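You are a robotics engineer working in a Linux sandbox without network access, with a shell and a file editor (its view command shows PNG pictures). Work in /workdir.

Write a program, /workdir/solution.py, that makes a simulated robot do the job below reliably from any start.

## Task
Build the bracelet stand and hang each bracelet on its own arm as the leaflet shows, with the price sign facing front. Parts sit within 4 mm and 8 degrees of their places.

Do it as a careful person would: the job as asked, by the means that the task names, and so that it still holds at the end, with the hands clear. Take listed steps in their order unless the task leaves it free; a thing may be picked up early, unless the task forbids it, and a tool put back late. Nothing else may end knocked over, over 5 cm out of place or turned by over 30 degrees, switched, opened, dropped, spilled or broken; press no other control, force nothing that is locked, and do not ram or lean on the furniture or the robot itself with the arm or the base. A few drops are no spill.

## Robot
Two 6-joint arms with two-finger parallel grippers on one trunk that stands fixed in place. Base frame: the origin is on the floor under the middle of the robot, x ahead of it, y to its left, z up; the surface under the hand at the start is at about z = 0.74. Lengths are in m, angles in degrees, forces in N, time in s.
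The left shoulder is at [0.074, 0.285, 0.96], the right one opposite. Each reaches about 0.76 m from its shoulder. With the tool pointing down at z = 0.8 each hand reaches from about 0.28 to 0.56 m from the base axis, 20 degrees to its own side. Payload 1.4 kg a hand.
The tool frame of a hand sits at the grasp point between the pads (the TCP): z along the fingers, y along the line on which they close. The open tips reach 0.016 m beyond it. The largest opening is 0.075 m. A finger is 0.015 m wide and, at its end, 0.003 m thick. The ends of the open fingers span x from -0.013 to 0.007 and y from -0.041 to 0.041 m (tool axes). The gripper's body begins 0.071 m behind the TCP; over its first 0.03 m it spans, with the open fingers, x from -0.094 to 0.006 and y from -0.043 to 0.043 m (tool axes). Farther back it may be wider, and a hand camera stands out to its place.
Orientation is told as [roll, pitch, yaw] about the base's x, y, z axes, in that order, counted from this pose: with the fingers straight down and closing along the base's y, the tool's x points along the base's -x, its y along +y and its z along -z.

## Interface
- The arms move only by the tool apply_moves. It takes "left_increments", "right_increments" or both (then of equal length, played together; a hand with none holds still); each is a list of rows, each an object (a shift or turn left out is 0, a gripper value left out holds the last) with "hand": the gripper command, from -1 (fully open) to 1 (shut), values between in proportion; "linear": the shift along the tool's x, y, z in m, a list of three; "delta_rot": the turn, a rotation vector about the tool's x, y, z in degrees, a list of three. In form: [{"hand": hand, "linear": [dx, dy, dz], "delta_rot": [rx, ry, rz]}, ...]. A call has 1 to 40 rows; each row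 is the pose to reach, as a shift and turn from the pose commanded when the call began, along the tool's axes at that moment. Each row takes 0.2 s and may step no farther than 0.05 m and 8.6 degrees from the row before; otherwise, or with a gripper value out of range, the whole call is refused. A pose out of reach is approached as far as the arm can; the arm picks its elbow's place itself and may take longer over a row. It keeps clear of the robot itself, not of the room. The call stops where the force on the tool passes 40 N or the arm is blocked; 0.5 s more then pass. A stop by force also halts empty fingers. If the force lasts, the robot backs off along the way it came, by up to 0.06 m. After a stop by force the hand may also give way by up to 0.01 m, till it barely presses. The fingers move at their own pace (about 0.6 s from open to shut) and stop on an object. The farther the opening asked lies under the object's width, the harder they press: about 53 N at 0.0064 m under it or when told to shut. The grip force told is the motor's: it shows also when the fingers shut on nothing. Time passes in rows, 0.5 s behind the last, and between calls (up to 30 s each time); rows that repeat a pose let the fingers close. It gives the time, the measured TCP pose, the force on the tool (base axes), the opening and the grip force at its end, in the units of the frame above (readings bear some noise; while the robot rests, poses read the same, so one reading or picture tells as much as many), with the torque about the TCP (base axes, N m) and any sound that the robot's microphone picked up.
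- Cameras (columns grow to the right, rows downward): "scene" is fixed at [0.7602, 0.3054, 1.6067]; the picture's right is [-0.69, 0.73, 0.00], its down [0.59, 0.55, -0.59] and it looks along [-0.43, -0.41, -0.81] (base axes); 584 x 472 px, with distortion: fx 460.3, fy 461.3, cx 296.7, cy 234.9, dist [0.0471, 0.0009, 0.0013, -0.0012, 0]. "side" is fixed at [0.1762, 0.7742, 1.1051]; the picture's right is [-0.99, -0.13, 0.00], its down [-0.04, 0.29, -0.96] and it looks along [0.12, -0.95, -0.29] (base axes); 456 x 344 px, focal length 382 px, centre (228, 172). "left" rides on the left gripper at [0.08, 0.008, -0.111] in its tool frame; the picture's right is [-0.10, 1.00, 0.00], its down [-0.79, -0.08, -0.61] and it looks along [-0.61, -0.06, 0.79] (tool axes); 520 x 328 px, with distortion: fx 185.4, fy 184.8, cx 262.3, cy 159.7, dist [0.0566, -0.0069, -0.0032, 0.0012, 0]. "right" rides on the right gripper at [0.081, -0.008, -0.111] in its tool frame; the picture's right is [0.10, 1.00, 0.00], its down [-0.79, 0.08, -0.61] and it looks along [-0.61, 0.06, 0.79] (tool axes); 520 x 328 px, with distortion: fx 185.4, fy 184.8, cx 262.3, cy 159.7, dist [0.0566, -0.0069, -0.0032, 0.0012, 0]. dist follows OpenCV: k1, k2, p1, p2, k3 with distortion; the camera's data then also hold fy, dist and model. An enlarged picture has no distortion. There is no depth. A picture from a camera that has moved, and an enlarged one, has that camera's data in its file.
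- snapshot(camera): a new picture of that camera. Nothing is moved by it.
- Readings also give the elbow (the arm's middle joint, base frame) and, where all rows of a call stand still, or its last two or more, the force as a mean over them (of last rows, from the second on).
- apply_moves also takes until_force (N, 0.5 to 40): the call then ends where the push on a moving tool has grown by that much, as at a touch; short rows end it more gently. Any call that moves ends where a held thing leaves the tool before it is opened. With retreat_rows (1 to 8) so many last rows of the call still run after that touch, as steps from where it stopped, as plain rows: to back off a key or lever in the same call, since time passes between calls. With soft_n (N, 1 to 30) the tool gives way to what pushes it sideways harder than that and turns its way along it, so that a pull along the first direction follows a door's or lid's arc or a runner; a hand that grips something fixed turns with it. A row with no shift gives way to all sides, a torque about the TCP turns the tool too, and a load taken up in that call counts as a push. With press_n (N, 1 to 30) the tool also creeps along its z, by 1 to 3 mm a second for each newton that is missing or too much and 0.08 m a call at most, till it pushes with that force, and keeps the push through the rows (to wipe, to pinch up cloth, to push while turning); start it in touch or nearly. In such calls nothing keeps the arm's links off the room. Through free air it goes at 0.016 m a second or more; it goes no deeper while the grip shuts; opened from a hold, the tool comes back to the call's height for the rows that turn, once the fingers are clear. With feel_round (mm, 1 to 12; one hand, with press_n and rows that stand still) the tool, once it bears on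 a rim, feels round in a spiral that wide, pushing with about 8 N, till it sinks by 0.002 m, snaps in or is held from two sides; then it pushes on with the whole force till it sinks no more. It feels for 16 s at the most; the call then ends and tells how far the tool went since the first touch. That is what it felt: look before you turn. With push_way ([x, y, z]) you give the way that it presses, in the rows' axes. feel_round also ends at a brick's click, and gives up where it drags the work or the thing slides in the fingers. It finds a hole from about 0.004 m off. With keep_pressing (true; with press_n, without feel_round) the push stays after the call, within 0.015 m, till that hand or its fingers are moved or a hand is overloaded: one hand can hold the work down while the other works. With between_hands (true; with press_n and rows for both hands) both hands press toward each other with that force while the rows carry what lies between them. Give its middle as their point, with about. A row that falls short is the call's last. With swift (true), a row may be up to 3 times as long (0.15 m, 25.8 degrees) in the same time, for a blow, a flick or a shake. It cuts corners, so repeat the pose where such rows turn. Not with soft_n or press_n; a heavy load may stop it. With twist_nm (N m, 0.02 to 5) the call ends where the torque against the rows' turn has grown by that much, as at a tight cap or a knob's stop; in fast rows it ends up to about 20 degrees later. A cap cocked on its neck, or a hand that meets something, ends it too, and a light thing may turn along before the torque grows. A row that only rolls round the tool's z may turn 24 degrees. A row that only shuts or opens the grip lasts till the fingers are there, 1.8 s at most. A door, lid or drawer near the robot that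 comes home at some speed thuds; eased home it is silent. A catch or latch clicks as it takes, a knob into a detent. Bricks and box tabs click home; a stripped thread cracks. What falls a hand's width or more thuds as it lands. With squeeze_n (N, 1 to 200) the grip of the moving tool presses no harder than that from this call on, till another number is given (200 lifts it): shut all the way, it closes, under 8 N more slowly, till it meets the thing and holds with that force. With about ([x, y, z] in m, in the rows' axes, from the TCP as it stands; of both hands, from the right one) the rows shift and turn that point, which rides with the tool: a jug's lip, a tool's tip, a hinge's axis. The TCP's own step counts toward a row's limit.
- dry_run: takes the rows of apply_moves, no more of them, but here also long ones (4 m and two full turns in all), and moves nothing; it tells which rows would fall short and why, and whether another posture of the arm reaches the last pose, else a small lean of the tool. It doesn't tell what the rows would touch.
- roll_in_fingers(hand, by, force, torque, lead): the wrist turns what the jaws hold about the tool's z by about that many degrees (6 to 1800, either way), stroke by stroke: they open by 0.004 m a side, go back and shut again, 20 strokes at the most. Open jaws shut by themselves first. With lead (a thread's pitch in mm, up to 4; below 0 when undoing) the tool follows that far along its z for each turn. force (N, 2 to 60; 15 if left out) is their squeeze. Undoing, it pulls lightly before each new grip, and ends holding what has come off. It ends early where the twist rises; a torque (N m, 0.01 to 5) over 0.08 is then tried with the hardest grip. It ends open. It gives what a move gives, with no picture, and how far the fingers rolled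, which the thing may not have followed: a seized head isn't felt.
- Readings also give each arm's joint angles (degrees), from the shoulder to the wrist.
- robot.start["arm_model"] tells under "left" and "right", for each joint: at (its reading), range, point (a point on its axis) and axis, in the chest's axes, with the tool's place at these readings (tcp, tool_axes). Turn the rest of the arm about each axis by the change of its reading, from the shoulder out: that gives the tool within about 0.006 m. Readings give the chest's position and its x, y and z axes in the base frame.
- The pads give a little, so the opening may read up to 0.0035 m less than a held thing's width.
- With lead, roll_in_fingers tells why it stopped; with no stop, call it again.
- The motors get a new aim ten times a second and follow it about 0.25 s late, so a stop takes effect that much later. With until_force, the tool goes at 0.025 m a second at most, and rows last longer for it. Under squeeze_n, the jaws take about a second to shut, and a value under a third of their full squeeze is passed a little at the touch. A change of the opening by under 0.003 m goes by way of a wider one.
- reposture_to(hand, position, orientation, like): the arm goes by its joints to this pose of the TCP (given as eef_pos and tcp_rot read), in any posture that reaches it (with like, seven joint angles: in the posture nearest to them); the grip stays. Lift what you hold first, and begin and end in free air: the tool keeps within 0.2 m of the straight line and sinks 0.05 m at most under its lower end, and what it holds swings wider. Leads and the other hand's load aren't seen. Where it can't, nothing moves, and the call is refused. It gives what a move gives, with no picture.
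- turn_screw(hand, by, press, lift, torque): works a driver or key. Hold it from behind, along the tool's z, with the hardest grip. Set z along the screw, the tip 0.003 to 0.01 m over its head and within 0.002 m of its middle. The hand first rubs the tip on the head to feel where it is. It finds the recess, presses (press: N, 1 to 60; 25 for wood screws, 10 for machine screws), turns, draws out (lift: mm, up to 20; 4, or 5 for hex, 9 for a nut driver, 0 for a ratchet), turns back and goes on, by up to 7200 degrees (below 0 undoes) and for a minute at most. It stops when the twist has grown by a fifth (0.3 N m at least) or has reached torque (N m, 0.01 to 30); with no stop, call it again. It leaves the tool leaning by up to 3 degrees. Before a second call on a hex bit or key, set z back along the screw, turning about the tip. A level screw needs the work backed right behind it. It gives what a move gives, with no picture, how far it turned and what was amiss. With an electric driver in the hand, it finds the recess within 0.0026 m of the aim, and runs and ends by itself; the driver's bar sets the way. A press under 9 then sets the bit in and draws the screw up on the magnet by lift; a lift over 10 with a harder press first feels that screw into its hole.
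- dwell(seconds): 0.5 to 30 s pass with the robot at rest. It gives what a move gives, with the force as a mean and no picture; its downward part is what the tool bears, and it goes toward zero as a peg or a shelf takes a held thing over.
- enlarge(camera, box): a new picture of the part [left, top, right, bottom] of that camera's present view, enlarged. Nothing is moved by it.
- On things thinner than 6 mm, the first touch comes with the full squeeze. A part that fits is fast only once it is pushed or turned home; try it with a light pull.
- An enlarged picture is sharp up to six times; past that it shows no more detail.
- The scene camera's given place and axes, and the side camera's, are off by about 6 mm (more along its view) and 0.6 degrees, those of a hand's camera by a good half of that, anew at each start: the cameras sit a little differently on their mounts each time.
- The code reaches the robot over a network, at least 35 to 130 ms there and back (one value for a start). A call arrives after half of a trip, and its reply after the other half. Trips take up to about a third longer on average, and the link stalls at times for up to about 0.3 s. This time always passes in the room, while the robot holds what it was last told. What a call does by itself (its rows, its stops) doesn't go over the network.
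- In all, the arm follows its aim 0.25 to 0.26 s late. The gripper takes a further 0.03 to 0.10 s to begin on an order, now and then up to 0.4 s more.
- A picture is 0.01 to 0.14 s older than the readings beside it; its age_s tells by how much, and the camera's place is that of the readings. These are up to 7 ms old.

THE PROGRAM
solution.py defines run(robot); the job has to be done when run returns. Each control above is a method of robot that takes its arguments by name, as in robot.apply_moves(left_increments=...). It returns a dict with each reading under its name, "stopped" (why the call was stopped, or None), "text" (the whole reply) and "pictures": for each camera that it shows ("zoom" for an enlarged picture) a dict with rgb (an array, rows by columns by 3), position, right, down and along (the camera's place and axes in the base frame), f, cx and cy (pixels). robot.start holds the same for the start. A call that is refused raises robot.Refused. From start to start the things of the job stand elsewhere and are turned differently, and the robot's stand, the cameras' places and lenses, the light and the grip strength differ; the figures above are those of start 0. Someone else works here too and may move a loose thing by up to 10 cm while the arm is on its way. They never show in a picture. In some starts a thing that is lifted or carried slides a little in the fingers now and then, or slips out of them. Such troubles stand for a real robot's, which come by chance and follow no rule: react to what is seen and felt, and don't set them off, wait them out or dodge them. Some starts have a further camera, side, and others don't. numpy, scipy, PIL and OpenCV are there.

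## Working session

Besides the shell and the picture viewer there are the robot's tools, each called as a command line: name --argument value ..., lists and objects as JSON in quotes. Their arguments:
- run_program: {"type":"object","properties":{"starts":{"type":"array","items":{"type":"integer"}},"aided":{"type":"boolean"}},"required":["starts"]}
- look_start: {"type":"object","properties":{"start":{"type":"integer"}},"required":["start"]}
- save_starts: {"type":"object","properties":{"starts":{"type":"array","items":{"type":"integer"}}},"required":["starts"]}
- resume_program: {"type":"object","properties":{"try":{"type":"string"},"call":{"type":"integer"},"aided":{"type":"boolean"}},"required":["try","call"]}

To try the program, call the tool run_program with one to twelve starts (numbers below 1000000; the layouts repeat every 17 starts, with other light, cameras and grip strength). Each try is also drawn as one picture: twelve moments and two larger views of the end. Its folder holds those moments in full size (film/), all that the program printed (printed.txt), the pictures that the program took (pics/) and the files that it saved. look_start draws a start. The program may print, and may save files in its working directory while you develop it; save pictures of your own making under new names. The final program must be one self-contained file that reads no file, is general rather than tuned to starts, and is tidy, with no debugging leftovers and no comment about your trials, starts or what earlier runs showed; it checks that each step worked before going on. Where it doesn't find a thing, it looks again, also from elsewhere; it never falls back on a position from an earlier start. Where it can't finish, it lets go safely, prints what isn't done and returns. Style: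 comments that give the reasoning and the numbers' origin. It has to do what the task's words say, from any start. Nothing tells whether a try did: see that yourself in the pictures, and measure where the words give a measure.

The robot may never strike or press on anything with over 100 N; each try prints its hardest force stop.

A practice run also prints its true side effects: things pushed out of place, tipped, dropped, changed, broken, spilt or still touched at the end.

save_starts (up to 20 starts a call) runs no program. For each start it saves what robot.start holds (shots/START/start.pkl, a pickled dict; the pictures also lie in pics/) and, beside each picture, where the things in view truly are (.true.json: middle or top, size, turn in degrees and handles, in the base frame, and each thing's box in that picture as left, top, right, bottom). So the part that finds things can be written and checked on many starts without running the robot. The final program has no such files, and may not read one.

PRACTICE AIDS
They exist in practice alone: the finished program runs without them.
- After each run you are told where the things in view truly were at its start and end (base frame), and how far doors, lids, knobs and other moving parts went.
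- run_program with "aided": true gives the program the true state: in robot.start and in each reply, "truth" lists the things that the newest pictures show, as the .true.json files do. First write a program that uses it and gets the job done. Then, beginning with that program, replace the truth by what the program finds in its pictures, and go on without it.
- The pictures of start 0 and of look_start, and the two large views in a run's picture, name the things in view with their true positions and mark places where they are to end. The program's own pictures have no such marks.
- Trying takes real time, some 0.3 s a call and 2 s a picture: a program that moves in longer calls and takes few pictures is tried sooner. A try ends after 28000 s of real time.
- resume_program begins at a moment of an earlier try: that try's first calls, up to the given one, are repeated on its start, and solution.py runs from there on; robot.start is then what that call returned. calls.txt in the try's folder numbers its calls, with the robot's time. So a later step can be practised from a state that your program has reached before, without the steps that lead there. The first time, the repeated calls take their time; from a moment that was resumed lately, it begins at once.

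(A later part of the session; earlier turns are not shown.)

```bash
cd /workdir; cat src/i_job.py
```

```text
# -------------------------------------------------------------------------------------------- the job

# Views that between them cover the table, for the left hand: x, y, z, yaw, tilt. They differ widely in
# posture, which lets the filter tell the joints' errors from the things' places.
SURVEY = [(0.30, 0.40, 1.02, 10, 8), (0.40, 0.30, 1.03, 0, 20), (0.30, 0.30, 1.01, -90, 0),
          (0.30, 0.08, 1.0, -90, 0), (0.30, 0.12, 1.02, -25, 8), (0.27, 0.25, 1.01, -40, -3)]

# Large and tall things are sought first; what they account for is no evidence for the rest.
THINGS = ["base", "rack", "tall post", "medium post", *FIXTURES, "bar 1", "bar 2", "bar 3", *BRACELETS, "sign",
          "short post", "cone"]


class Job:
    def __init__(self, robot):
        self.world = World(robot)
        self.hands = self.world.arms
        self.things = {name: Body(self.world, name.rstrip(" 123")) for name in THINGS}
        self.slots = {self.things[colour]: Body(self.world, "slot") for colour in BRACELETS}
        # The parts that have been handled, with the goals where they may be found.
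        self.handled, self.touch_ups, self.inspected, self.unseen = {}, Counter(), set(), []
        self.known, self.first_views, self.surveyed, self.roomy, self.home = {}, {}, False, False, None

    def prepare(self):
        """Ties each hand's camera to its fingers and clears the view."""
        world = self.world
        for hand in self.hands:
            x, y, _ = hand.pose[:3, 3]
            hand.drive(hand.between(hand.angles, hand.reach(tool(x - 0.02, y, 1.02, 0, 6)), 0.02)[1:], grip=FULL_OPEN)
            view = picture(world, hand.name, cube(hand.pose, (0.01, 0.05, 0.018)))
            match = Match(view, [Fingertip(hand, 1), Fingertip(hand, -1)], 6, 0.8)
            if match.score > 0.55:
                match.commit()
            world.remove(view)
            hand.park()

    def keep_view(self, hand, points=None):
        view = picture(self.world, hand.name, points)
        view.attach(None)
        return view

    def pair(self, view, key):
        """Keeps a view of the first survey, or pairs a later one with it, which shows what has come to lie there."""
        if not self.surveyed:
            self.first_views[key] = view
        elif key in self.first_views and gap(view.pose, self.first_views[key].pose)[0] < 0.02:
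            view.earlier = self.first_views[key]
        return view

    def survey(self, elsewhere):
        """Pictures of the whole table from the free hands, from the same places as at first or from others."""
        views = []
        for hand in self.hands:
            hand.park()
        for hand in (hand for hand in self.hands if not hand.held):
            hand.grip(0.004)
            for k, place in enumerate(SURVEY):
                x, y, z, yaw, tilt = RANDOM.normal(place, elsewhere * np.array([0.02, 0.04, 0, 15, 4]))
                pose = tool(x, y * hand.side, z, yaw * hand.side, tilt)
                if (hand, k) in self.first_views and not elsewhere:
                    pose = self.first_views[hand, k].pose @ inv(self.world.cameras[hand.name].local)
                # A view that the stand is in the way of is raised.
                q = inverse(hand.side, at(z=np.array([0, 0.015, 0.03, 0.06])) @ pose).clip(LOW + hand.bias, HIGH + hand.bias)
                for posture in q[hand.room(q, hand.obstacles()) > 0.02][:1]:
                    with suppress(Trouble):
                        hand.travel(forward(hand.side, posture))
                        views.append(self.pair(self.keep_view(hand), (hand, k)))
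            hand.park()
        if self.surveyed:
            views.append(self.pair(picture(self.world, "scene"), "scene"))
        return views + [self.keep_view(hand) for hand in self.hands if hand.held]

    def stands(self, body, views):
        """Whether nothing in the views speaks against where a body is thought to be."""
        if body.lost:
            return False
        # A post that bears a bar is hard to see, but cannot have moved without it.
        if body.kind in FIXTURES or body.parent in self.hands or body.kind in POSTS and body.bears:
            return True
        before = self.world.snapshot()
        if confirm(body, views, unseen=1) > 0.7:
            return True
        self.world.restore(before)
        return False

    def guesses(self, body, views, trust):
        """Where a body may be; its present place gets a bonus of trust."""
        if body.parent in self.hands:
            guesses = guesses_in_hand(body, next(view for view in views if view.name == body.parent.name))
            return [(guesses[0][0] + trust, body.local, body.give / 4, body.parent)] + guesses
        evidence, goal = Evidence(views, WORK_AREA, body), self.handled.get(body)
        guesses = guesses_for(body, evidence, self.surveyed)
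        for guess in goal.guesses()[::-1] if goal else ():
            guesses.insert(0, (evidence.score(body.shape, goal.parent.pose @ guess[0]) + 0.2, *guess))
        if not body.lost:
            guesses.insert(0, (evidence.score(body.shape, body.pose) + trust, body.local, body.give / 4, body.parent))
        return guesses

    def seek(self, body, views, trust):
        """Puts a body where the views make it likeliest; tells whether they bear that out well."""
        before, give = self.known[body]
        support = best_guess(body, views, self.guesses(body, views, trust), *((12, 10) if body.kind == "base" else (4, 3)))
        stayed = gap(before, body.pose)[0] < 0.008 and not body.lost
        if stayed:
            body.give = give
        if self.surveyed and body.kind == "bar" and not body.parent and (not stayed or gap(before, body.pose)[1] > 30):
            body.sockets = SIDES_OF_BAR
        T = body.pose
        if body in self.slots and abs(T[2, 3] - TABLE - body.shape.rests[0, 2, 3]) < 0.005:
            # A bracelet that stands upright is in a slot of a holder.
            self.slots[body].local = at(T[0, 3], T[1, 3], TABLE) @ rz(np.degrees(np.arctan2(-T[0, 1], T[1, 1])))
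        print("   seek", body.kind, "%.2f" % support, body.pose[:3, 3] * 1e3, stayed)
        found = support > (0.55 if stayed or body.kind in FIXTURES else 0.73)
        if found and not self.surveyed and body.kind not in FIXTURES:
            self.world.ground.append(T[:2, 3])
        return found

    def look_closer(self, body, views, trust):
        """Looks at the likeliest places of a body in turn, enlarged and then from near by, till one is borne out."""
        visited = []
        while len(visited) < 4 and len(views) < 30:
            poses = [pose if parent is None else parent.pose @ pose for _, pose, _, parent in self.guesses(body, views, 0)]
            poses = [body.pose] * (not body.lost) + poses
            poses = [pose for pose in poses if all(gap(pose, place)[0] > 0.05 for place in visited)] + poses
            if not poses:
                break
            visited.append(poses[0])
            spots = apply(poses[0], [p for _, p in body.shape.spots])
            if self.surveyed and share_seen(self.world, "scene", spots, body) > 0.5:
                views.append(picture(self.world, "scene", cube(at(*spots.mean(0)), (0.11, 0.11, 0))))
                fit(views[-1], [], neighbours(self.world, spots.mean(0), body))
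                if self.seek(body, views, trust):
                    return True
            for hand in sorted((h for h in self.hands if not h.held), key=lambda h: -h.side * spots[0, 1]):
                hand.other.park()
                if go_and_see(hand, spots, body, across=poses[0][:3, [0, 2]] * (body.kind == "sign"), floor=TABLE + 0.1):
                    views.append(self.keep_view(hand))
                    fit(views[-1], [], neighbours(self.world, spots.mean(0), body))
                    if self.seek(body, views, trust):
                        return True
                    break
        return False

    def take_stock(self, suspect=None, elsewhere=False):
        """Finds all things, or those again that are no longer where they were."""
        world, doubtful = self.world, []
        self.first_views = {key: view for key, view in self.first_views.items() if view.layout}
        for view in [view for view in world.views if not view.layout]:
            world.remove(view)
        views = self.survey(elsewhere)
        self.known = {body: (body.pose, body.give) for body in self.things.values()}
        for name, body in self.things.items():
            if bar_through(body):
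                # A hand may have brushed it, which only a close look tells.
                self.inspected.add(body)
                doubtful.append((body, 0))
            elif body is suspect or not self.stands(body, views):
                # Small things have look-alikes in the clutter, so it takes more to believe that they have moved.
                trust = 0.4 if body is not suspect and body.shape.draw else 0.1
                found = self.seek(body, views, trust)
                if not found and name in FIXTURES:
                    # In a wrong place it would hide the things that really are there.
                    body.forget()
                elif not found:
                    doubtful.append((body, trust))
            if name == "medium post" and not self.surveyed:
                # The large things, now known, tie the fixed camera to the hands.
                views.append(self.pair(picture(world, "scene"), "scene"))
                match = Match(views[-1], [b for b in world.bodies if not b.lost] or [body], 8)
                if match.score > 0.6:
                    match.commit()
        self.unseen = [body for body, trust in doubtful if not self.look_closer(body, views, trust)]
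        for view in views:
            if view in self.first_views.values():
                view.layout = {body: inv(view.pose) @ body.pose for body in world.bodies}
            else:
                world.remove(view)
        self.surveyed = True

    def steps(self):
        """The leaflet's steps as (part, goal); within a step the place farthest from the robot comes first."""
        things, base = self.things, self.things["base"]
        posts = sorted(POSTS, key=lambda name: -(base.pose @ at(y=POSTS[name][1]))[0, 3])
        # The bars are alike. The farthest suits the farthest post, as the hand must lean for both.
        bars = sorted((things[f"bar {k}"] for k in "123"), key=lambda bar: (bar.parent not in self.hands, -bar.pose[0, 3]))
        mounted = {bar.parent.kind: bar for bar in bars if isinstance(bar.parent, Body)}
        loose = [bar for bar in bars if bar not in mounted.values()]
        bars = {name: mounted.get(name) or loose.pop(0) for name in posts}
        rings = sorted(BRACELETS, key=lambda c: (BRACELETS[c][0] != "tall post", posts.index(BRACELETS[c][0])))
        return ([(things[name], Joint(base, at(0, POSTS[name][1], BASE_TOP - TENON), TENON, 0.0015)) for name in posts]
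                + [(bars[name], Joint(things[name], at(z=POSTS[name][0] - TENON + BAR_HALF), TENON, 0.0015, at(z=-BAR_HALF)))
                   for name in posts]
                + [(things["cone"], Joint(base, at(*CONE_HOLE, BASE_TOP - 0.012), 0.012, 0.001)),
                   (things["sign"], Joint(base, at(*SIGN_SLOT, BASE_TOP - SIGN_DEPTH), SIGN_DEPTH, 0.0005))]
                # A bracelet swings when it is let go, so only a later look can tell that it hangs askew.
                + [(things[c], Peg(bars[BRACELETS[c][0]], BRACELETS[c][1], things[c] in self.inspected)) for c in rings])

    def undone(self):
        """The steps still to be done. Setting a bracelet right may upset others, so it comes last and twice at most."""
        steps = [(part, goal, bar_through(part) is goal.parent) for part, goal in self.steps() if not goal.holds(part)]
        return ([(part, goal) for part, goal, hangs in steps if not hangs]
                + [(part, goal) for part, goal, hangs in steps if hangs and self.touch_ups[part] < 2])

    def hardship(self, shift):
        """What placing the cone and the sign, at the very front, would cost were the stand shifted so."""
        world, base = self.world, self.things["base"]
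        before, total = world.snapshot(), 0
        base.local = at(*shift) @ base.local
        for part, goal in self.undone():
            if part.kind in ("cone", "sign"):
                site, grasps, obstacles = goal.site(part), part.shape.grasps(3000), scenery(part)
                total += min((h.cost for hand in self.hands for h in best_holds(hand, [site], *grasps, obstacles)), default=20)
            goal.take(part)
        world.restore(before)
        return total

    def make_room(self):
        """Shifts the stand where it stands too near the robot or too far; it must stay within 5 cm."""
        base, now = self.things["base"], self.hardship([0, 0, 0])
        self.home = base.pose if self.home is None else self.home
        print("   hardship", now)
        if now > 7:
            rim = apply(base.pose, line(at(y=-0.13), at(y=0.13), 0.02)[:, None, :3, 3] + [(x, 0, 0.013) for x in (-0.1, 0, 0.1)])
            others = [(b.shape, b.pose) for b in self.world.bodies if b.root is not base]
            shifts = apply(rz(around(90)), [(0.04, 0, 0)])[:, 0] + (self.home - base.pose)[:3, 3]
            shifts = [shift for shift in shifts if clearance(rim + shift, 0, others).min() > 0.003]
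            costs = [self.hardship(shift) for shift in shifts]
            print("   hardship", shifts, costs)
            if costs and min(costs) < now - 3:
                drag(self.things["medium post"], shifts[np.argmin(costs)])
        self.roomy = True

    def deliver(self, part, goal):
        if part.lost or goal.parent.lost:
            raise Missing(part if part.lost else goal.parent, "has not been found")
        self.touch_ups[part] += bool(bar_through(part))
        self.inspected.discard(part)
        for hand in self.hands:
            if hand.held not in (None, part):
                set_down(hand)
        for _ in range(6):
            if len(part.sockets) > 1:
                find_socket(part)
            holds = plan(part, goal)
            if part.parent not in self.hands:
                pick(holds[0], part)
                self.handled[part] = goal
            elif len(holds) > 1:
                take_over(holds[1], part)
            elif not holds:
                set_down(part.parent)
            else:
                return (plug if isinstance(goal, Joint) else hang)(holds[0], part, goal)
        raise Trouble(f"the {part.kind} finds no hold that suits its place")

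    def recover(self, trouble, failures):
        """Brings the hands and the knowledge of the scene back into order."""
        for hand in self.hands:
            back_off(hand)
        if isinstance(trouble, Missing):
            self.world.trunk = EYE
            self.take_stock(trouble.body, failures % 3 == 0)
        elif failures > 1 or any(part.lost for part, _ in self.steps()):
            self.take_stock(next((part for part, _ in self.undone()[:1] if part.parent not in self.hands), None), failures % 3 == 0)
        # A hold that has failed three times is given up for a new one.
        for hand in self.hands:
            if hand.held and hand.held.kind != "sign" and failures % 3 == 0:
                with suppress(Trouble):
                    set_down(hand)

    def work(self):
        """Goes through the steps till a last survey finds them all done, or till eight tries in a row fail."""
        trouble, failures = None, 0
        for _ in range(50):
            try:
                if trouble:
                    self.recover(trouble, failures)
                if not self.surveyed:
                    self.prepare()
                if not (self.surveyed and self.undone()):
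                    self.take_stock()
                if not self.undone():
                    return
                if not self.roomy and self.undone()[0][0].kind not in POSTS:
                    self.make_room()
                self.deliver(*self.undone()[0])
                trouble, failures, self.world.trunk = None, 0, EYE
            # A fit or a plan that breaks down in its numbers is a failed try like any other.
            except (Trouble, ArithmeticError, LookupError, ValueError) as error:
                print("Trying again:", error)
                trouble, failures = error, failures + 1
                if failures == 8:
                    return

    def leave(self):
        """Puts down what is still held and takes the hands clear, with three tries for each."""
        for hand in self.hands * 3:
            with suppress(Trouble):
                back_off(hand)
                if hand.held:
                    set_down(hand)
                hand.park()


def run(robot):
    job = Job(robot)
    job.work()
    job.leave()
    undone = [part.kind + " bracelet" * (part.kind in BRACELETS) for part, goal in job.steps()
              if part in job.unseen or not goal.holds(part)]
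    print("Not seen in place: " + ", ".join(undone) if undone else "The stand is built and the bracelets hang on it.")
```

```bash
cd /workdir; cat src/d_finding.py
```

```text
# ------------------------------------------------------------------------------------- finding things

GRID = 0.004
WORK_AREA = (0.08, 0.96, -0.86, 0.66)
FIXTURES = ("leaflet", "carton")


class Evidence:
    """How well some views agree that a place holds a paint that no known thing accounts for."""

    def __init__(self, views, area, without=None):
        self.xs, self.ys = np.arange(*area[:2], GRID), np.arange(*area[2:], GRID)
        self.views, self.layers, self.images = views, {}, {}
        self.slim = without is not None and without.shape.draw is not None
        self.covers = [[(b, v.covers(b.shape, inv(v.pose) @ b.pose)) for b in v.world.bodies if b is not without]
                       for v in views]

    def sees(self, point):
        """In how many of the views a point is not hidden."""
        return sum(v.shows(apply(inv(v.pose), [point]), [(b.shape, inv(v.pose) @ b.pose, 0.002) for b, _ in covers])[0]
                   for v, covers in zip(self.views, self.covers))

    def image(self, k, paint):
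        """Four channels: the paint's likelihood, and the same where it is new, each weighted; and the two weights."""
        if (k, paint) not in self.images:
            view = self.views[k]
            p = view.paints[paint]
            changed, valid = view.changes if view.earlier else (p, 0 * view.clear)
            weights = np.uint8(255 * np.dstack([view.clear, valid]))
            for body, mask in self.covers[k]:
                alike = any(s.paint == paint for s in body.shape.solids)
                weights[mask, 0] = 0 if alike else np.minimum(weights[mask, 0], p[mask])
                if view.earlier and view.moved(body):
                    weights[mask, 1] = 0
            odds = np.dstack([p, cv2.multiply(p, changed, scale=1 / 255)])
            self.images[k, paint] = np.dstack([cv2.multiply(odds, weights, scale=1 / 255), weights])
        return self.images[k, paint]

    def layer(self, paint, z):
        z = round(z / 0.005) * 0.005
        if (paint, z) not in self.layers:
            total = np.zeros((len(self.ys), len(self.xs), 4), np.float32)
            cells = np.array([[GRID, 0, self.xs[0]], [0, GRID, self.ys[0]], [0, 0, z], [0, 0, 1]])
            for k, view in enumerate(self.views):
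                to_camera = inv(view.pose)[:3] @ cells
                seen = cv2.warpPerspective(self.image(k, paint), view.lens @ to_camera, total.shape[1::-1],
                                           flags=cv2.INTER_LINEAR | cv2.WARP_INVERSE_MAP)
                depth = to_camera[2, 0] * np.arange(len(self.xs)) + to_camera[2, 1] * np.arange(len(self.ys))[:, None]
                total += seen * (depth + to_camera[2, 2] > 0.03)[..., None]
            layer = (total[..., :2] / (total[..., 2:] + 180)).sum(2)
            # No part is 5 cm thick, so a broad patch of its colour is wall or floor.
            self.layers[paint, z] = cv2.morphologyEx(layer, cv2.MORPH_TOPHAT, np.ones((13, 13))) if self.slim else layer
        return self.layers[paint, z]

    def score(self, shape, poses):
        x, y, z = np.moveaxis(apply(poses, [p for _, p in shape.spots]), -1, 0)
        i = np.clip(np.searchsorted(self.xs, x - GRID / 2), 0, len(self.xs) - 1)
        j = np.clip(np.searchsorted(self.ys, y - GRID / 2), 0, len(self.ys) - 1)
        paints, levels, values = np.array([paint for paint, _ in shape.spots]), np.round(z / 0.005), 0 * z
        for paint in set(paints):
            for level in np.unique(levels[..., paints == paint]):
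                these = (levels == level) & (paints == paint)
                values[these] = self.layer(paint, level * 0.005)[j[these], i[these]]
        return values.mean(-1)

    def tumbled(self, shape, place, props):
        """The best (score, pose) near a place for a shape that leans or lies on some props, by sampling."""
        lying = at(*-apply(shape.rests[-1], [shape.middle])[0]) @ shape.rests[-1]
        # Each row: the place of the middle, the heading and the slope.
        best = np.c_[np.tile(place, (30, 1)), around(12), np.zeros(30)]
        for size in np.geomspace(1, 0.1, 8):
            rows = best.repeat(40, 0) + size * RANDOM.normal(0, [0.025, 0.025, 0.015, 20, 25], (1200, 5))
            poses = at(*rows[:, :3].T) @ rz(rows[:, 3]) @ ry(rows[:, 4]) @ lying
            # The balls stand some 3 mm out from the part, which must touch something and sink into nothing.
            touch = abs(clearance(apply(poses, shape.balls[:, :3]), shape.balls[:, 3], props) + 0.003)
            index = np.flatnonzero(touch <= max(0.003 + 0.012 * size, np.sort(touch)[30]))
            scores = self.score(shape, poses[index])
            index = index[np.argsort(-scores)[:30]]
            best = rows[index]
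        return scores.max(), poses[index[0]]

    def candidates(self, shape, rest, count, swing=180):
        """The best (score, pose) for a shape in a resting pose, over all places and headings."""
        spots = apply(rest, [p for _, p in shape.spots])
        pad = int(abs(spots[:, :2]).max() * 1.5 / GRID) + 1
        layers = [np.pad(self.layer(paint, z), pad) for (paint, _), z in zip(shape.spots, spots[:, 2])]
        rows, columns = len(self.ys), len(self.xs)
        best, heading = np.zeros((rows, columns)), np.zeros((rows, columns))
        for yaw in np.arange(-swing, swing, np.clip(2 * GRID / shape.radius * 57, 4, 12) // 2 * 2):
            steps = pad + np.round(apply(rz(yaw), spots)[:, :2] / GRID).astype(int)
            score = sum(layer[j:j + rows, i:i + columns] for layer, (i, j) in zip(layers, steps)) / len(layers)
            heading[score > best] = yaw
            best = np.maximum(best, score)
        peaks = np.argwhere((best == maximum_filter(best, max(7, int(shape.radius / GRID / 3)))) & (best > 0.15))
        found = [(best[j, i], at(self.xs[i], self.ys[j]) @ rz(heading[j, i]) @ rest) for j, i in peaks]
        return sorted(found, key=lambda c: -c[0])[:count]


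def resting(pose, shift, degrees, rock=0.2):
    """Covariance, in its own axes, of a thing that lies on a level surface."""
    A = adjoint(inv(at(*pose[:3, 3])) @ pose)
    return A.T @ spread([shift, shift, 0.0003], [rock, rock, degrees]) @ A


def in_sight(view, body):
    """Roughly how many pixels of the body's outline a view could show."""
    spots = apply(inv(view.pose) @ body.pose, [p for _, p in body.shape.spots])
    return view.shows(spots, []).mean() * body.shape.radius * view.f / norm(spots.mean(0))


def confirm(body, views, most=5, tries=4, unseen=0):
    """Fits a body in the views that show it best.

    Gives the share of its outlines that lie on edges, which tends to unseen where little of it shows.
    """
    ranked = sorted(((in_sight(v, body), v) for v in views if body not in v.matched), key=lambda r: -r[0])
    found, total = 0, 8 + 22 * unseen
    for size, view in ranked[:most]:
        if size > 3:
            match = Match(view, [body], tries)
            found, total = found + match.support[0] * match.length[0], total + match.length[0]
            if match.support[0] > 0.6:
                match.commit()
    return (found + 30 * unseen) / total


def walled_in(body):
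    """Whether a body would stand within a bracelet holder, whose many edges suit almost any outline."""
    middle, slots = apply(body.pose, [body.shape.middle]), [b for b in body.world.bodies if b.kind == "slot"]
    return body.kind not in BRACELETS and any(b.shape.distance(apply(inv(b.pose), middle))[0] < 0.015 for b in slots)


def best_guess(body, views, guesses, most=4, tries=4):
    """Puts the body at the best of some (colour score, pose, covariance, parent); gives its edge support."""
    world = body.world
    before, best = world.snapshot(), (0, 0, None)
    for colour, *guess in guesses:
        if colour + 1 > best[0]:
            body.put(*guess)
            for view in views:
                view.matched = {b: m for b, m in view.matched.items() if b is not body}
            support = confirm(body, views, most, tries)
            if colour + support > best[0] and not walled_in(body):
                best = colour + support, support, world.snapshot()
            world.restore(before)
    if best[2] is not None:
        world.restore(best[2])
    return best[1]


def guesses_for(body, evidence, anyhow):
    """Likely places of a body, best first: (colour score, pose, covariance, parent).

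    Unless anyhow, it is taken to stand as it was laid out.
    """
    kind, shape, guesses = body.kind, body.shape, []
    others = [b for b in body.world.bodies if b is not body]
    if kind in FIXTURES:
        # These face the robot from behind the stand. They have the wall's and the table's colours, so only edges tell.
        nearest = max(b.pose[0, 3] + 0.13 for b in others if b.kind == "base")
        return [(score / 3, pose, spread([0.015, 0.03, 0.0003], [0.2, 0.2, 4]), None)
                for score, pose in evidence.candidates(shape, at(z=TABLE), 40, 16) if pose[0, 3] > nearest][:10]
    for rack in (b for b in others if b.kind == "rack"):
        for seat in RACK_SEATS.get(kind, ()):
            if all(gap(b.pose, rack.pose @ seat)[0] > 0.01 for b in others):
                # The sign has play in its slot, and the cone may face any way.
                guesses.append((evidence.score(shape, rack.pose @ seat) + 0.25, seat,
                                spread(0.0005, [2.0 if kind == "sign" else 0.4, 0.4, 0.7]), rack))
    # The sign stands only in a slot, and the fingers cannot get under it where it lies flat.
    if kind == "sign":
        return guesses
    slabs = [b for b in others if b.kind in ("base", "rack")]

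    def possible(pose, level=None):
        middle = apply(pose, [shape.middle])[0]
        on_slab = any(b.shape.distance(apply(inv(b.pose), [[*middle[:2], TABLE + 0.01]])) < 0 for b in slabs)
        # The leaflet's pictures and the wall behind it are full of look-alikes.
        behind = any(x > -0.005 and abs(y) < (0.21 if anyhow else 0.3) for b in others if b.kind == "leaflet" and not b.lost
                     for x, y, _ in apply(inv(b.pose), [middle]))
        return (level is None or (level > TABLE) == on_slab) and (
            shape.draw is None or (anyhow or middle[0] > 0.17) and middle[0] < 0.8 and not behind and evidence.sees(middle) + anyhow > 1)

    for level in (TABLE, TABLE + 0.025)[:1 + anyhow]:
        for rest in shape.rests[:None if anyhow else 1]:
            found = (c for c in evidence.candidates(shape, at(z=level) @ rest, 80) if possible(c[1], level))
            for score, pose in islice(found, {"base": 1, "rack": 3}.get(kind, 8)):
                middle = apply(pose, [shape.middle])[0]
                # Colours alone tell neither an end from the other nor the turn of so slim a thing as a post.
                upright = kind in POSTS and abs(pose[2, 2]) > 0.9
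                for yaw in (0, 30, 60) if upright else (0, 180) if kind in ("base", "rack") else (0,):
                    turned = at(*middle) @ rz(yaw) @ at(*-middle) @ pose
                    covariance = resting(turned, 0.003 + shape.radius / 16, 12 if upright else 4)
                    if kind in BRACELETS:
                        covariance += spread(0.0007, [2, 6, 0])
                    # The rack's ends are told apart by what stands in it.
                    filled = sum(max(evidence.score(SHAPES[part], turned @ seat) for seat in RACK_SEATS[part])
                                 for part in ("tall post", "medium post")) if kind == "rack" else 0
                    guesses.append((score + filled / 2, turned, covariance, None))
    # What has fallen may also lean on something.
    places, props = [], [(b.shape, b.pose) for b in others]
    for _, pose, _, parent in sorted(guesses, key=lambda g: -g[0]) if anyhow and shape.draw else ():
        place = apply(pose, [shape.middle])[0]
        if parent is None and len(places) < 4 and all(norm(place - p) > 0.04 for p in places):
            places.append(place)
            score, pose = evidence.tumbled(shape, place, props)
            if possible(pose):
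                about = adjoint(at(*shape.middle))
                guesses.append((score - 0.08, pose, about @ spread(0.005, 8) @ about.T, None))
    return sorted(guesses, key=lambda g: -g[0])[:16]


def guesses_in_hand(part, view):
    """The likeliest ways, as guesses_for gives them, in which a part may have slid and turned in the fingers."""
    n, guesses = 400, []
    slid = at(RANDOM.normal(0, 0.015, n), 0, RANDOM.normal(0, 0.015, n)) @ ry(RANDOM.normal(0, 35, n)) @ part.local
    for T in slid[part.shape.distance(apply(inv(slid), [(0, 0, TIP / 2)])[:, 0]) < 0.003]:
        spots = apply(inv(view.pose) @ part.parent.pose @ T, [p for _, p in part.shape.spots])
        hits = [view.paints[paint][v, u] / 255 for (paint, _), (u, v), shown
                in zip(part.shape.spots, view.pixels(spots).astype(int), view.shows(spots, [])) if shown]
        guesses.append((sum(hits) / (len(hits) + 4), T, in_hand(T, [0.004, 0.001, 0.004], [2, 6, 2]), part.parent))
    return sorted(guesses, key=lambda g: -g[0])[:12]
```

```bash
cd /workdir; cat src/e_moving.py
```

```text
# --------------------------------------------------------------------------------------------- moving

class Balls:
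    """Part of an arm as an obstacle for the other."""

    def __init__(self, centres, radii):
        self.centres, self.radii, self.middle = centres, radii, centres.mean(0)
        self.radius = (norm(centres - self.middle, axis=1) + radii).max()

    def distance(self, points):
        return (cdist(points, self.centres) - self.radii).min(1)

    def hides(self, points, eye, grow):
        return behind_balls(points, eye, self.centres, self.radii + grow)


class Friction:
    """The band of leads (aim minus reading, degrees) in which an arm's joints stand still.

    Its middle and half width follow the gravity moment on each joint; the factors were fitted to some
    hundred small moves. A Kalman filter learns this arm's departures from them (12 numbers), the load's
    weight, and the twist by which the robot's commanded pose differs from the one on record here.
    """
    MASSES = {1: (0.9, [0, 0, 0.2]), 2: (0.8, [0.18, 0, 0.05]), 6: (1.0, [-0.044, 0, -0.11])}
    SAG = np.array([0, 0.33, 0.41, 0.2, 0, 0])
    HALF, PER_MOMENT = np.array([0.57, 0.26, 0.55, 0.8, 0.76, 0.8]), np.array([0, 1.72, 1.12, 3, 3, 0])
    # N m for each degree of lead.
    STIFFNESS = np.array([1.4, 1.4, 1.4, 0.17, 0.17, 0.17])

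    def __init__(self, arm):
        self.arm, self.trim, self.P = arm, np.zeros(19), np.diag([0.08] * 6 + [0.12] * 6 + [0.0] * 7) ** 2

    def load(self, weight):
        self.trim[12], self.P[12], self.P[:, 12] = weight, 0, 0
        self.P[12, 12] = (0.3 * weight) ** 2

    def lead(self, q, way):
        """The lead under which the joints move this way (0 for rest), and how it depends on the trim."""
        frames, J, held = links(self.arm.side, q), jacobian(self.arm.side, q), self.arm.held

        def moments(T, point):
            return J.T @ np.r_[UP, np.cross(apply(T, [point])[0], UP)]

        gravity = sum(mass * moments(frames[k], point) * (np.arange(6) <= k) for k, (mass, point) in self.MASSES.items())
        load = moments(frames[6] @ held.local, held.shape.middle) if held else np.zeros(6)
        H = np.c_[np.eye(6), np.diag(way), load / self.STIFFNESS, -57.3 * np.linalg.pinv(J, 0.002)]
        return self.SAG * gravity + way * (self.HALF + self.PER_MOMENT * abs(gravity)) + H @ self.trim, H

    def learn(self, q, way, lead, travel):
        """Takes in the leads that a free move ended with."""
        self.P[:12, :12] += np.eye(12) * (0.015 ** 2 + min(0.002 * norm(travel), 0.06) ** 2)
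        expected, H = self.lead(q, way)
        # Each command is carried out with some 0.5 mm and 0.13 degrees of noise.
        spill = np.linalg.pinv(adjoint(inv(forward(self.arm.side, q))) @ jacobian(self.arm.side, q), 0.005) * 57.3
        used = way != 0
        H, miss = H[used], (lead - expected)[used]
        S = H @ self.P @ H.T + (spill @ spread(0.0005, 0.13) @ spill.T + 0.07 ** 2 * np.eye(6))[used][:, used]
        if used.any() and miss @ np.linalg.solve(S, miss) < 30:
            gain = np.linalg.solve(S, H @ self.P).T
            self.trim, self.P = self.trim + gain @ miss, self.P - gain @ H @ self.P
            self.arm.command, self.trim[13:] = from_twist(self.trim[13:]) @ self.arm.command, 0


class Hand(Arm):
    """An arm under command. All poses and joint angles given to it are true ones, not readings."""
    # How far the hand moves for each degree of a joint, roughly.
    LEVER = np.radians([0.5, 0.5, 0.45, 0.27, 0.2, 0.12])

    def __init__(self, world, name, reading):
        super().__init__(world, name, reading)
        self.command, self.friction, self.width = self.read_pose(reading), Friction(self), 0

    @property
    def other(self):
        return next(arm for arm in self.world.arms if arm is not self)

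    def load(self, part):
        self.held = part
        self.friction.load(part.shape.weight if part else 0)

    def headroom(self, q):
        """Degrees left to the nearest end of a joint's range; those of a nearly stretched elbow give little reach."""
        readings = q - self.bias
        return np.nan_to_num(np.minimum((readings - LOW) * [1, 1, 0.5, 1, 1, 1], HIGH - readings).min(-1), nan=-99)

    def grips(self):
        """Empty fingers shut to nothing; the thinnest part, the sign, keeps them over 1 mm apart."""
        return self.opening > 0.0007

    def play(self, poses, grip=None, rehearse=False):
        """Commands these poses, a row each, with more rows where a step is over the robot's limits."""
        steps = [self.command]
        for pose in poses:
            last, twist = steps[-1], to_twist(inv(steps[-1]) @ pose)
            n = int(max(norm(twist[:3]) / 0.048, np.degrees(norm(twist[3:])) / 8.3)) + 1
            steps += [last @ from_twist(twist * i / n) for i in range(1, n + 1)]
        for first in range(1, len(steps), 40):
            twists = [to_twist(inv(self.command) @ pose) for pose in steps[first:first + 40]]
            rows = [{"linear": t[:3].tolist(), "delta_rot": np.degrees(t[3:]).tolist()} for t in twists]
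            if grip is not None:
                rows[0]["hand"] = float(np.clip(1 - 2 * grip / FULL_OPEN, -1, 1))
            arguments = {self.name + "_increments": rows}
            if rehearse and "short by" in self.world.call("dry_run", **arguments)["text"]:
                # The robot goes by its readings, which are some millimetres off; the next plan keeps farther away.
                self.world.trunk = at(0.005, 0, 0.005) @ self.world.trunk
                raise Trouble(f"the {self.name} arm would meet the robot's body")
            reply = self.world.call("apply_moves", **arguments)
            self.command = self.command @ from_twist(twists[-1])
            fault = reply["stopped"] or next((key for key in reply if "out of reach" in key), None)
            if fault:
                self.resume()
                raise Trouble(f"{self.name} arm: {fault}")

    def resume(self):
        """After a stop the command is known no more; it is near where the arm has come to rest."""
        self.command = forward(self.side, self.q + self.friction.lead(self.q, np.zeros(6))[0])
        J = jacobian(self.side, self.q) * np.radians(1)
        self.friction.P[13:, 13:] += J @ J.T

    def grip(self, opening):
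        self.play([self.command] * 2, opening)

    def drive(self, path, push=None, grip=None):
        """Takes the joints through path, a row each, with their friction and backlash made up for.

        A move into touch has push: for each row the wrench (base axes, about the origin) to be exerted.
        """
        path = np.vstack([self.angles, path])
        # Each row aims ahead the way that its joint will go next. A joint with nowhere to go is let be.
        ways = np.zeros(path.shape)
        for k in range(len(path)):
            ahead = np.vstack([path[k + 1:] - path[k], np.zeros(6)])
            moves = abs(ahead) > 0.04
            ways[k] = np.where(moves.any(0), np.sign(ahead[moves.argmax(0), range(6)]), ways[k - 1] * (k > 0))
        readings = path - self.bias - self.wander + np.where(ways, self.BACKLASH * ways, self.slack)
        aims = readings + [self.friction.lead(q, way)[0] for q, way in zip(readings, ways)]
        if push is not None:
            aims[1:] += [jacobian(self.side, q).T @ w / Friction.STIFFNESS for q, w in zip(path[1:], push)]
        start, aims = self.q, aims.clip(LOW - LEEWAY, HIGH + LEEWAY)
        # The joints get time to take up the slack and to arrive; then the lead is taken off, lest they creep.
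        rest = readings[-1] + self.friction.lead(readings[-1], np.zeros(6))[0]
        easing = np.linspace(aims[-1], rest, 2 if push is None else 2 + int(norm(push[-1][:3]) / 4))
        # Near its own body the robot is asked first, since a move that it cuts short loses the command.
        near = arm_room(arm_balls(self.side, aims, self.opening), [(SHAPES["trunk"], EYE)], 0).min() < 0.02
        self.play(forward(self.side, np.vstack([aims[0], aims, aims[-1], easing])), grip, near or self.headroom(aims + self.bias).min() < 0)
        moved = (ways[-1] != 0) & ((ways[-1] * (self.q - start) > 0.1) | (np.ptp(readings, axis=0) > 1))
        self.slack = np.where(moved, self.BACKLASH * ways[-1], self.slack)
        self.pose = forward(self.side, self.angles)
        if push is None:
            self.friction.learn(self.q, ways[-1], aims[-1] - self.q, self.q - start)

    def reach(self, poses):
        q = inverse(self.side, poses)
        if (self.headroom(q) < -2).any():
            raise Trouble(f"{self.name} arm: pose out of reach")
        return q

    def slide(self, *poses, step=0.004, press=None, point=UP, way=-UP):
        """Moves straight from pose to pose. In touch, a point of the load presses one way with so many N."""
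        path = self.reach(np.vstack([line(a, b, step) for a, b in zip((self.pose,) + poses, poses)]))
        if press is None:
            return self.drive(path)
        # The force builds up by 2 N a row.
        path = np.vstack([path] + [path[-1]] * int(press / 2))
        self.drive(path, np.outer(np.minimum(2 + 2 * np.arange(len(path)), press), np.r_[way, np.cross(point, way)]))

    def withdraw(self, pose):
        """Slides toward a pose for as far as the joints allow."""
        poses = line(self.pose, pose, 0.003)
        poses = poses[np.minimum.accumulate(self.headroom(inverse(self.side, poses))) > -1.9]
        if len(poses):
            self.slide(poses[-1])

    def dip(self, q, tip):
        """The joint steps that lower a point of the tool's frame by a metre with the shoulder alone."""
        frames = links(self.side, q)
        return np.array([0, np.degrees(1 / apply(inv(frames[0] @ at(0.02)) @ frames[6], [tip])[0, 0]), 0, 0, 0, 0])

    def poised(self, goal, tip, height, askew):
        """The posture from which the shoulder alone, lowering tip by height, puts it where a goal pose has it.

        Wrist joints that are right within askew degrees are left as they stand.
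        """
        q = self.reach(goal)
        q[3:] = np.where(abs(q - self.angles) > askew, q, self.angles)[3:]
        for _ in range(2):
            J, point = jacobian(self.side, q)[:, :3], apply(forward(self.side, q), [tip])[0]
            q[:3] += np.degrees(np.linalg.solve(J[:3] + np.cross(J[3:].T, point).T, apply(goal, [tip])[0] - point))
        return q - height * self.dip(q, tip)

    def line_up(self, posture, askew):
        """Nudges the joints to the angles that posture() gives; tells how many degrees the farthest went.

        A move of all joints ends 1 to 2 mm off, but a joint that is let be stays put. So each is nudged
        only while it reads wrong; 0.06 degrees of yaw or elbow are some 0.4 mm. A nudge has about that
        much noise itself, so the demand is eased as they go on.
        """
        start, extra = self.q, np.zeros(6)
        for count in range(12):
            step, before = posture() - self.angles, self.q
            off = abs(step) > np.array([0.06, 0.45, 0.06, askew, askew, askew]) * (1 + count / 10)
            if not off.any():
                break
            self.drive([self.angles + off * (step + np.sign(step) * extra)])
            extra = np.where(off & (abs(self.q - before) < 0.02), extra + 0.04, 0)
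            print("    nudge", (step * off * 100).round(), ((self.q - before) * 100).round())
        return abs(self.q - start).max()

    def lower(self, tip, by):
        path = self.angles + np.linspace(0, by, 2 + int(abs(by) / 0.002))[1:, None] * self.dip(self.angles, tip)
        self.drive(path, 0 * path)

    def obstacles(self, *without):
        """Everything that this arm must not touch. The other arm's links are given 15 mm more."""
        centres = self.other.balls()
        groups = (slice(0, 5), slice(5, PALM.start), PALM, FINGERS)
        return ([(SHAPES["trunk"], self.world.trunk)]
                + [b.obstacle for b in self.world.bodies if b not in without and b is not self.held]
                + [(Balls(centres[g], RADII[g] + more), EYE) for g, more in zip(groups, (0.015, 0.015, 0.006, 0))])

    def room(self, q, obstacles, opening=None, loaded=True):
        """The least gap that the arm and its load keep in each of these postures."""
        points, radii = arm_balls(self.side, q, self.opening if opening is None else opening), RADII
        room = arm_room(points, obstacles)
        if loaded and self.held:
            balls = self.held.shape.balls
            load = apply(forward(self.side, q) @ self.held.local, balls[:, :3])
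            own = norm(load[:, :, None] - points[:, None, :PALM.start - 4], axis=3) - radii[:PALM.start - 4]
            room = np.minimum(np.minimum(room, clearance(load, balls[:, 3], obstacles)), own.min((1, 2)) - 0.015)
        return room

    def between(self, a, b, step=0.008):
        return np.linspace(a, b, int(norm((b - a) * self.LEVER) / step) + 2)

    def route(self, goal, obstacles, opening, margin):
        """Corners of a way to the goal that keeps a margin, or near its ends what these allow; else None."""
        ends = np.array([self.angles, goal])
        hands, spare = forward(self.side, ends), self.room(ends, obstacles, opening) - 0.001

        def free(a, b):
            q = self.between(a, b)
            distance, angle = gap(forward(self.side, q)[:, None], hands)
            need = np.minimum(spare + 12 * margin * (distance + angle / 600), margin).min(1)
            return all((self.room(q[k], obstacles, opening) >= need[k]).all() for k in (slice(0, None, 5), slice(None)))

        def onward(branch):
            pose = forward(self.side, branch[-1])
            size = choice([0.03, 0.08, 0.16])
            shift = size * (RANDOM.normal(0, 0.45, 3) + [0, 0, uniform()] - uniform() * pose[:3, 2])
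            q = inverse(self.side, at(*shift) @ pose)
            return q + uniform() ** 2 * 3 * size * (ends.mean(0) - q + RANDOM.normal(0, 25, 6))

        if free(*ends):
            return list(ends)
        # Two trees grow from the ends, mostly upward and backward, till a straight way joins them.
        trees = [[[ends[0]]], [[ends[1]]]]
        for i in range(500):
            mine, theirs = trees[i % 2], trees[1 - i % 2]
            branch = mine[RANDOM.integers(len(mine))]
            q = onward(branch)
            if self.headroom(q) > 0 and free(branch[-1], q):
                mine.append(branch + [q])
                nearest = min(theirs, key=lambda b: norm((b[-1] - q) * self.LEVER) * uniform(1, 2))
                if free(q, nearest[-1]):
                    corners = (mine[-1] + nearest[::-1])[::1 - 2 * (i % 2)]
                    way = [0]
                    while way[-1] < len(corners) - 1:
                        way.append(next(k for k in range(len(corners) - 1, way[-1], -1)
                                        if k == way[-1] + 1 or free(corners[way[-1]], corners[k])))
                    return [corners[k] for k in way]
        return None

    def travel(self, pose, grip=None, without=(), short=0.0):
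        """Goes to a pose, or to so far short of it, round all obstacles: the nearer they are, the more slowly."""
        goal, obstacles = self.reach(pose), self.obstacles(*without)
        opening = self.opening if grip is None else grip
        corners = next(filter(None, (self.route(goal, obstacles, opening, margin) for margin in (0.022, 0.008, 0.002))), None)
        if corners is None:
            raise Trouble(f"{self.name} arm: no free way")
        q = np.vstack([self.between(a, b, 0.003)[1:] for a, b in zip(corners, corners[1:])])
        q = q[:1 + np.flatnonzero(np.r_[True, gap(forward(self.side, q[1:]), pose)[0] >= short])[-1]]
        steps = norm(np.diff(np.vstack([corners[0], q]), axis=0) * self.LEVER, axis=1)
        gone = np.cumsum(steps)
        pace = np.clip(1.5 * self.room(q, obstacles, opening) - 0.005, 0.005, 0.025 if self.held else 0.04)
        pace = np.minimum(pace, 0.004 + 0.5 * np.minimum(gone, gone[-1] - gone))
        pace = (pace + 0.4 * abs(gone[:, None] - gone)).min(1)
        rows = np.cumsum(steps / pace)
        marks = np.linspace(0, rows[-1], int(rows[-1]) + 2)[1:]
        self.drive(np.array([np.interp(marks, rows, column) for column in q.T]).T, grip=grip)

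    def park(self):
        pose = tool(0.2, 0.5 * self.side, 1.05, 50 * self.side, 15)
        if gap(self.pose, pose)[0] > 0.04:
            self.travel(pose)
```

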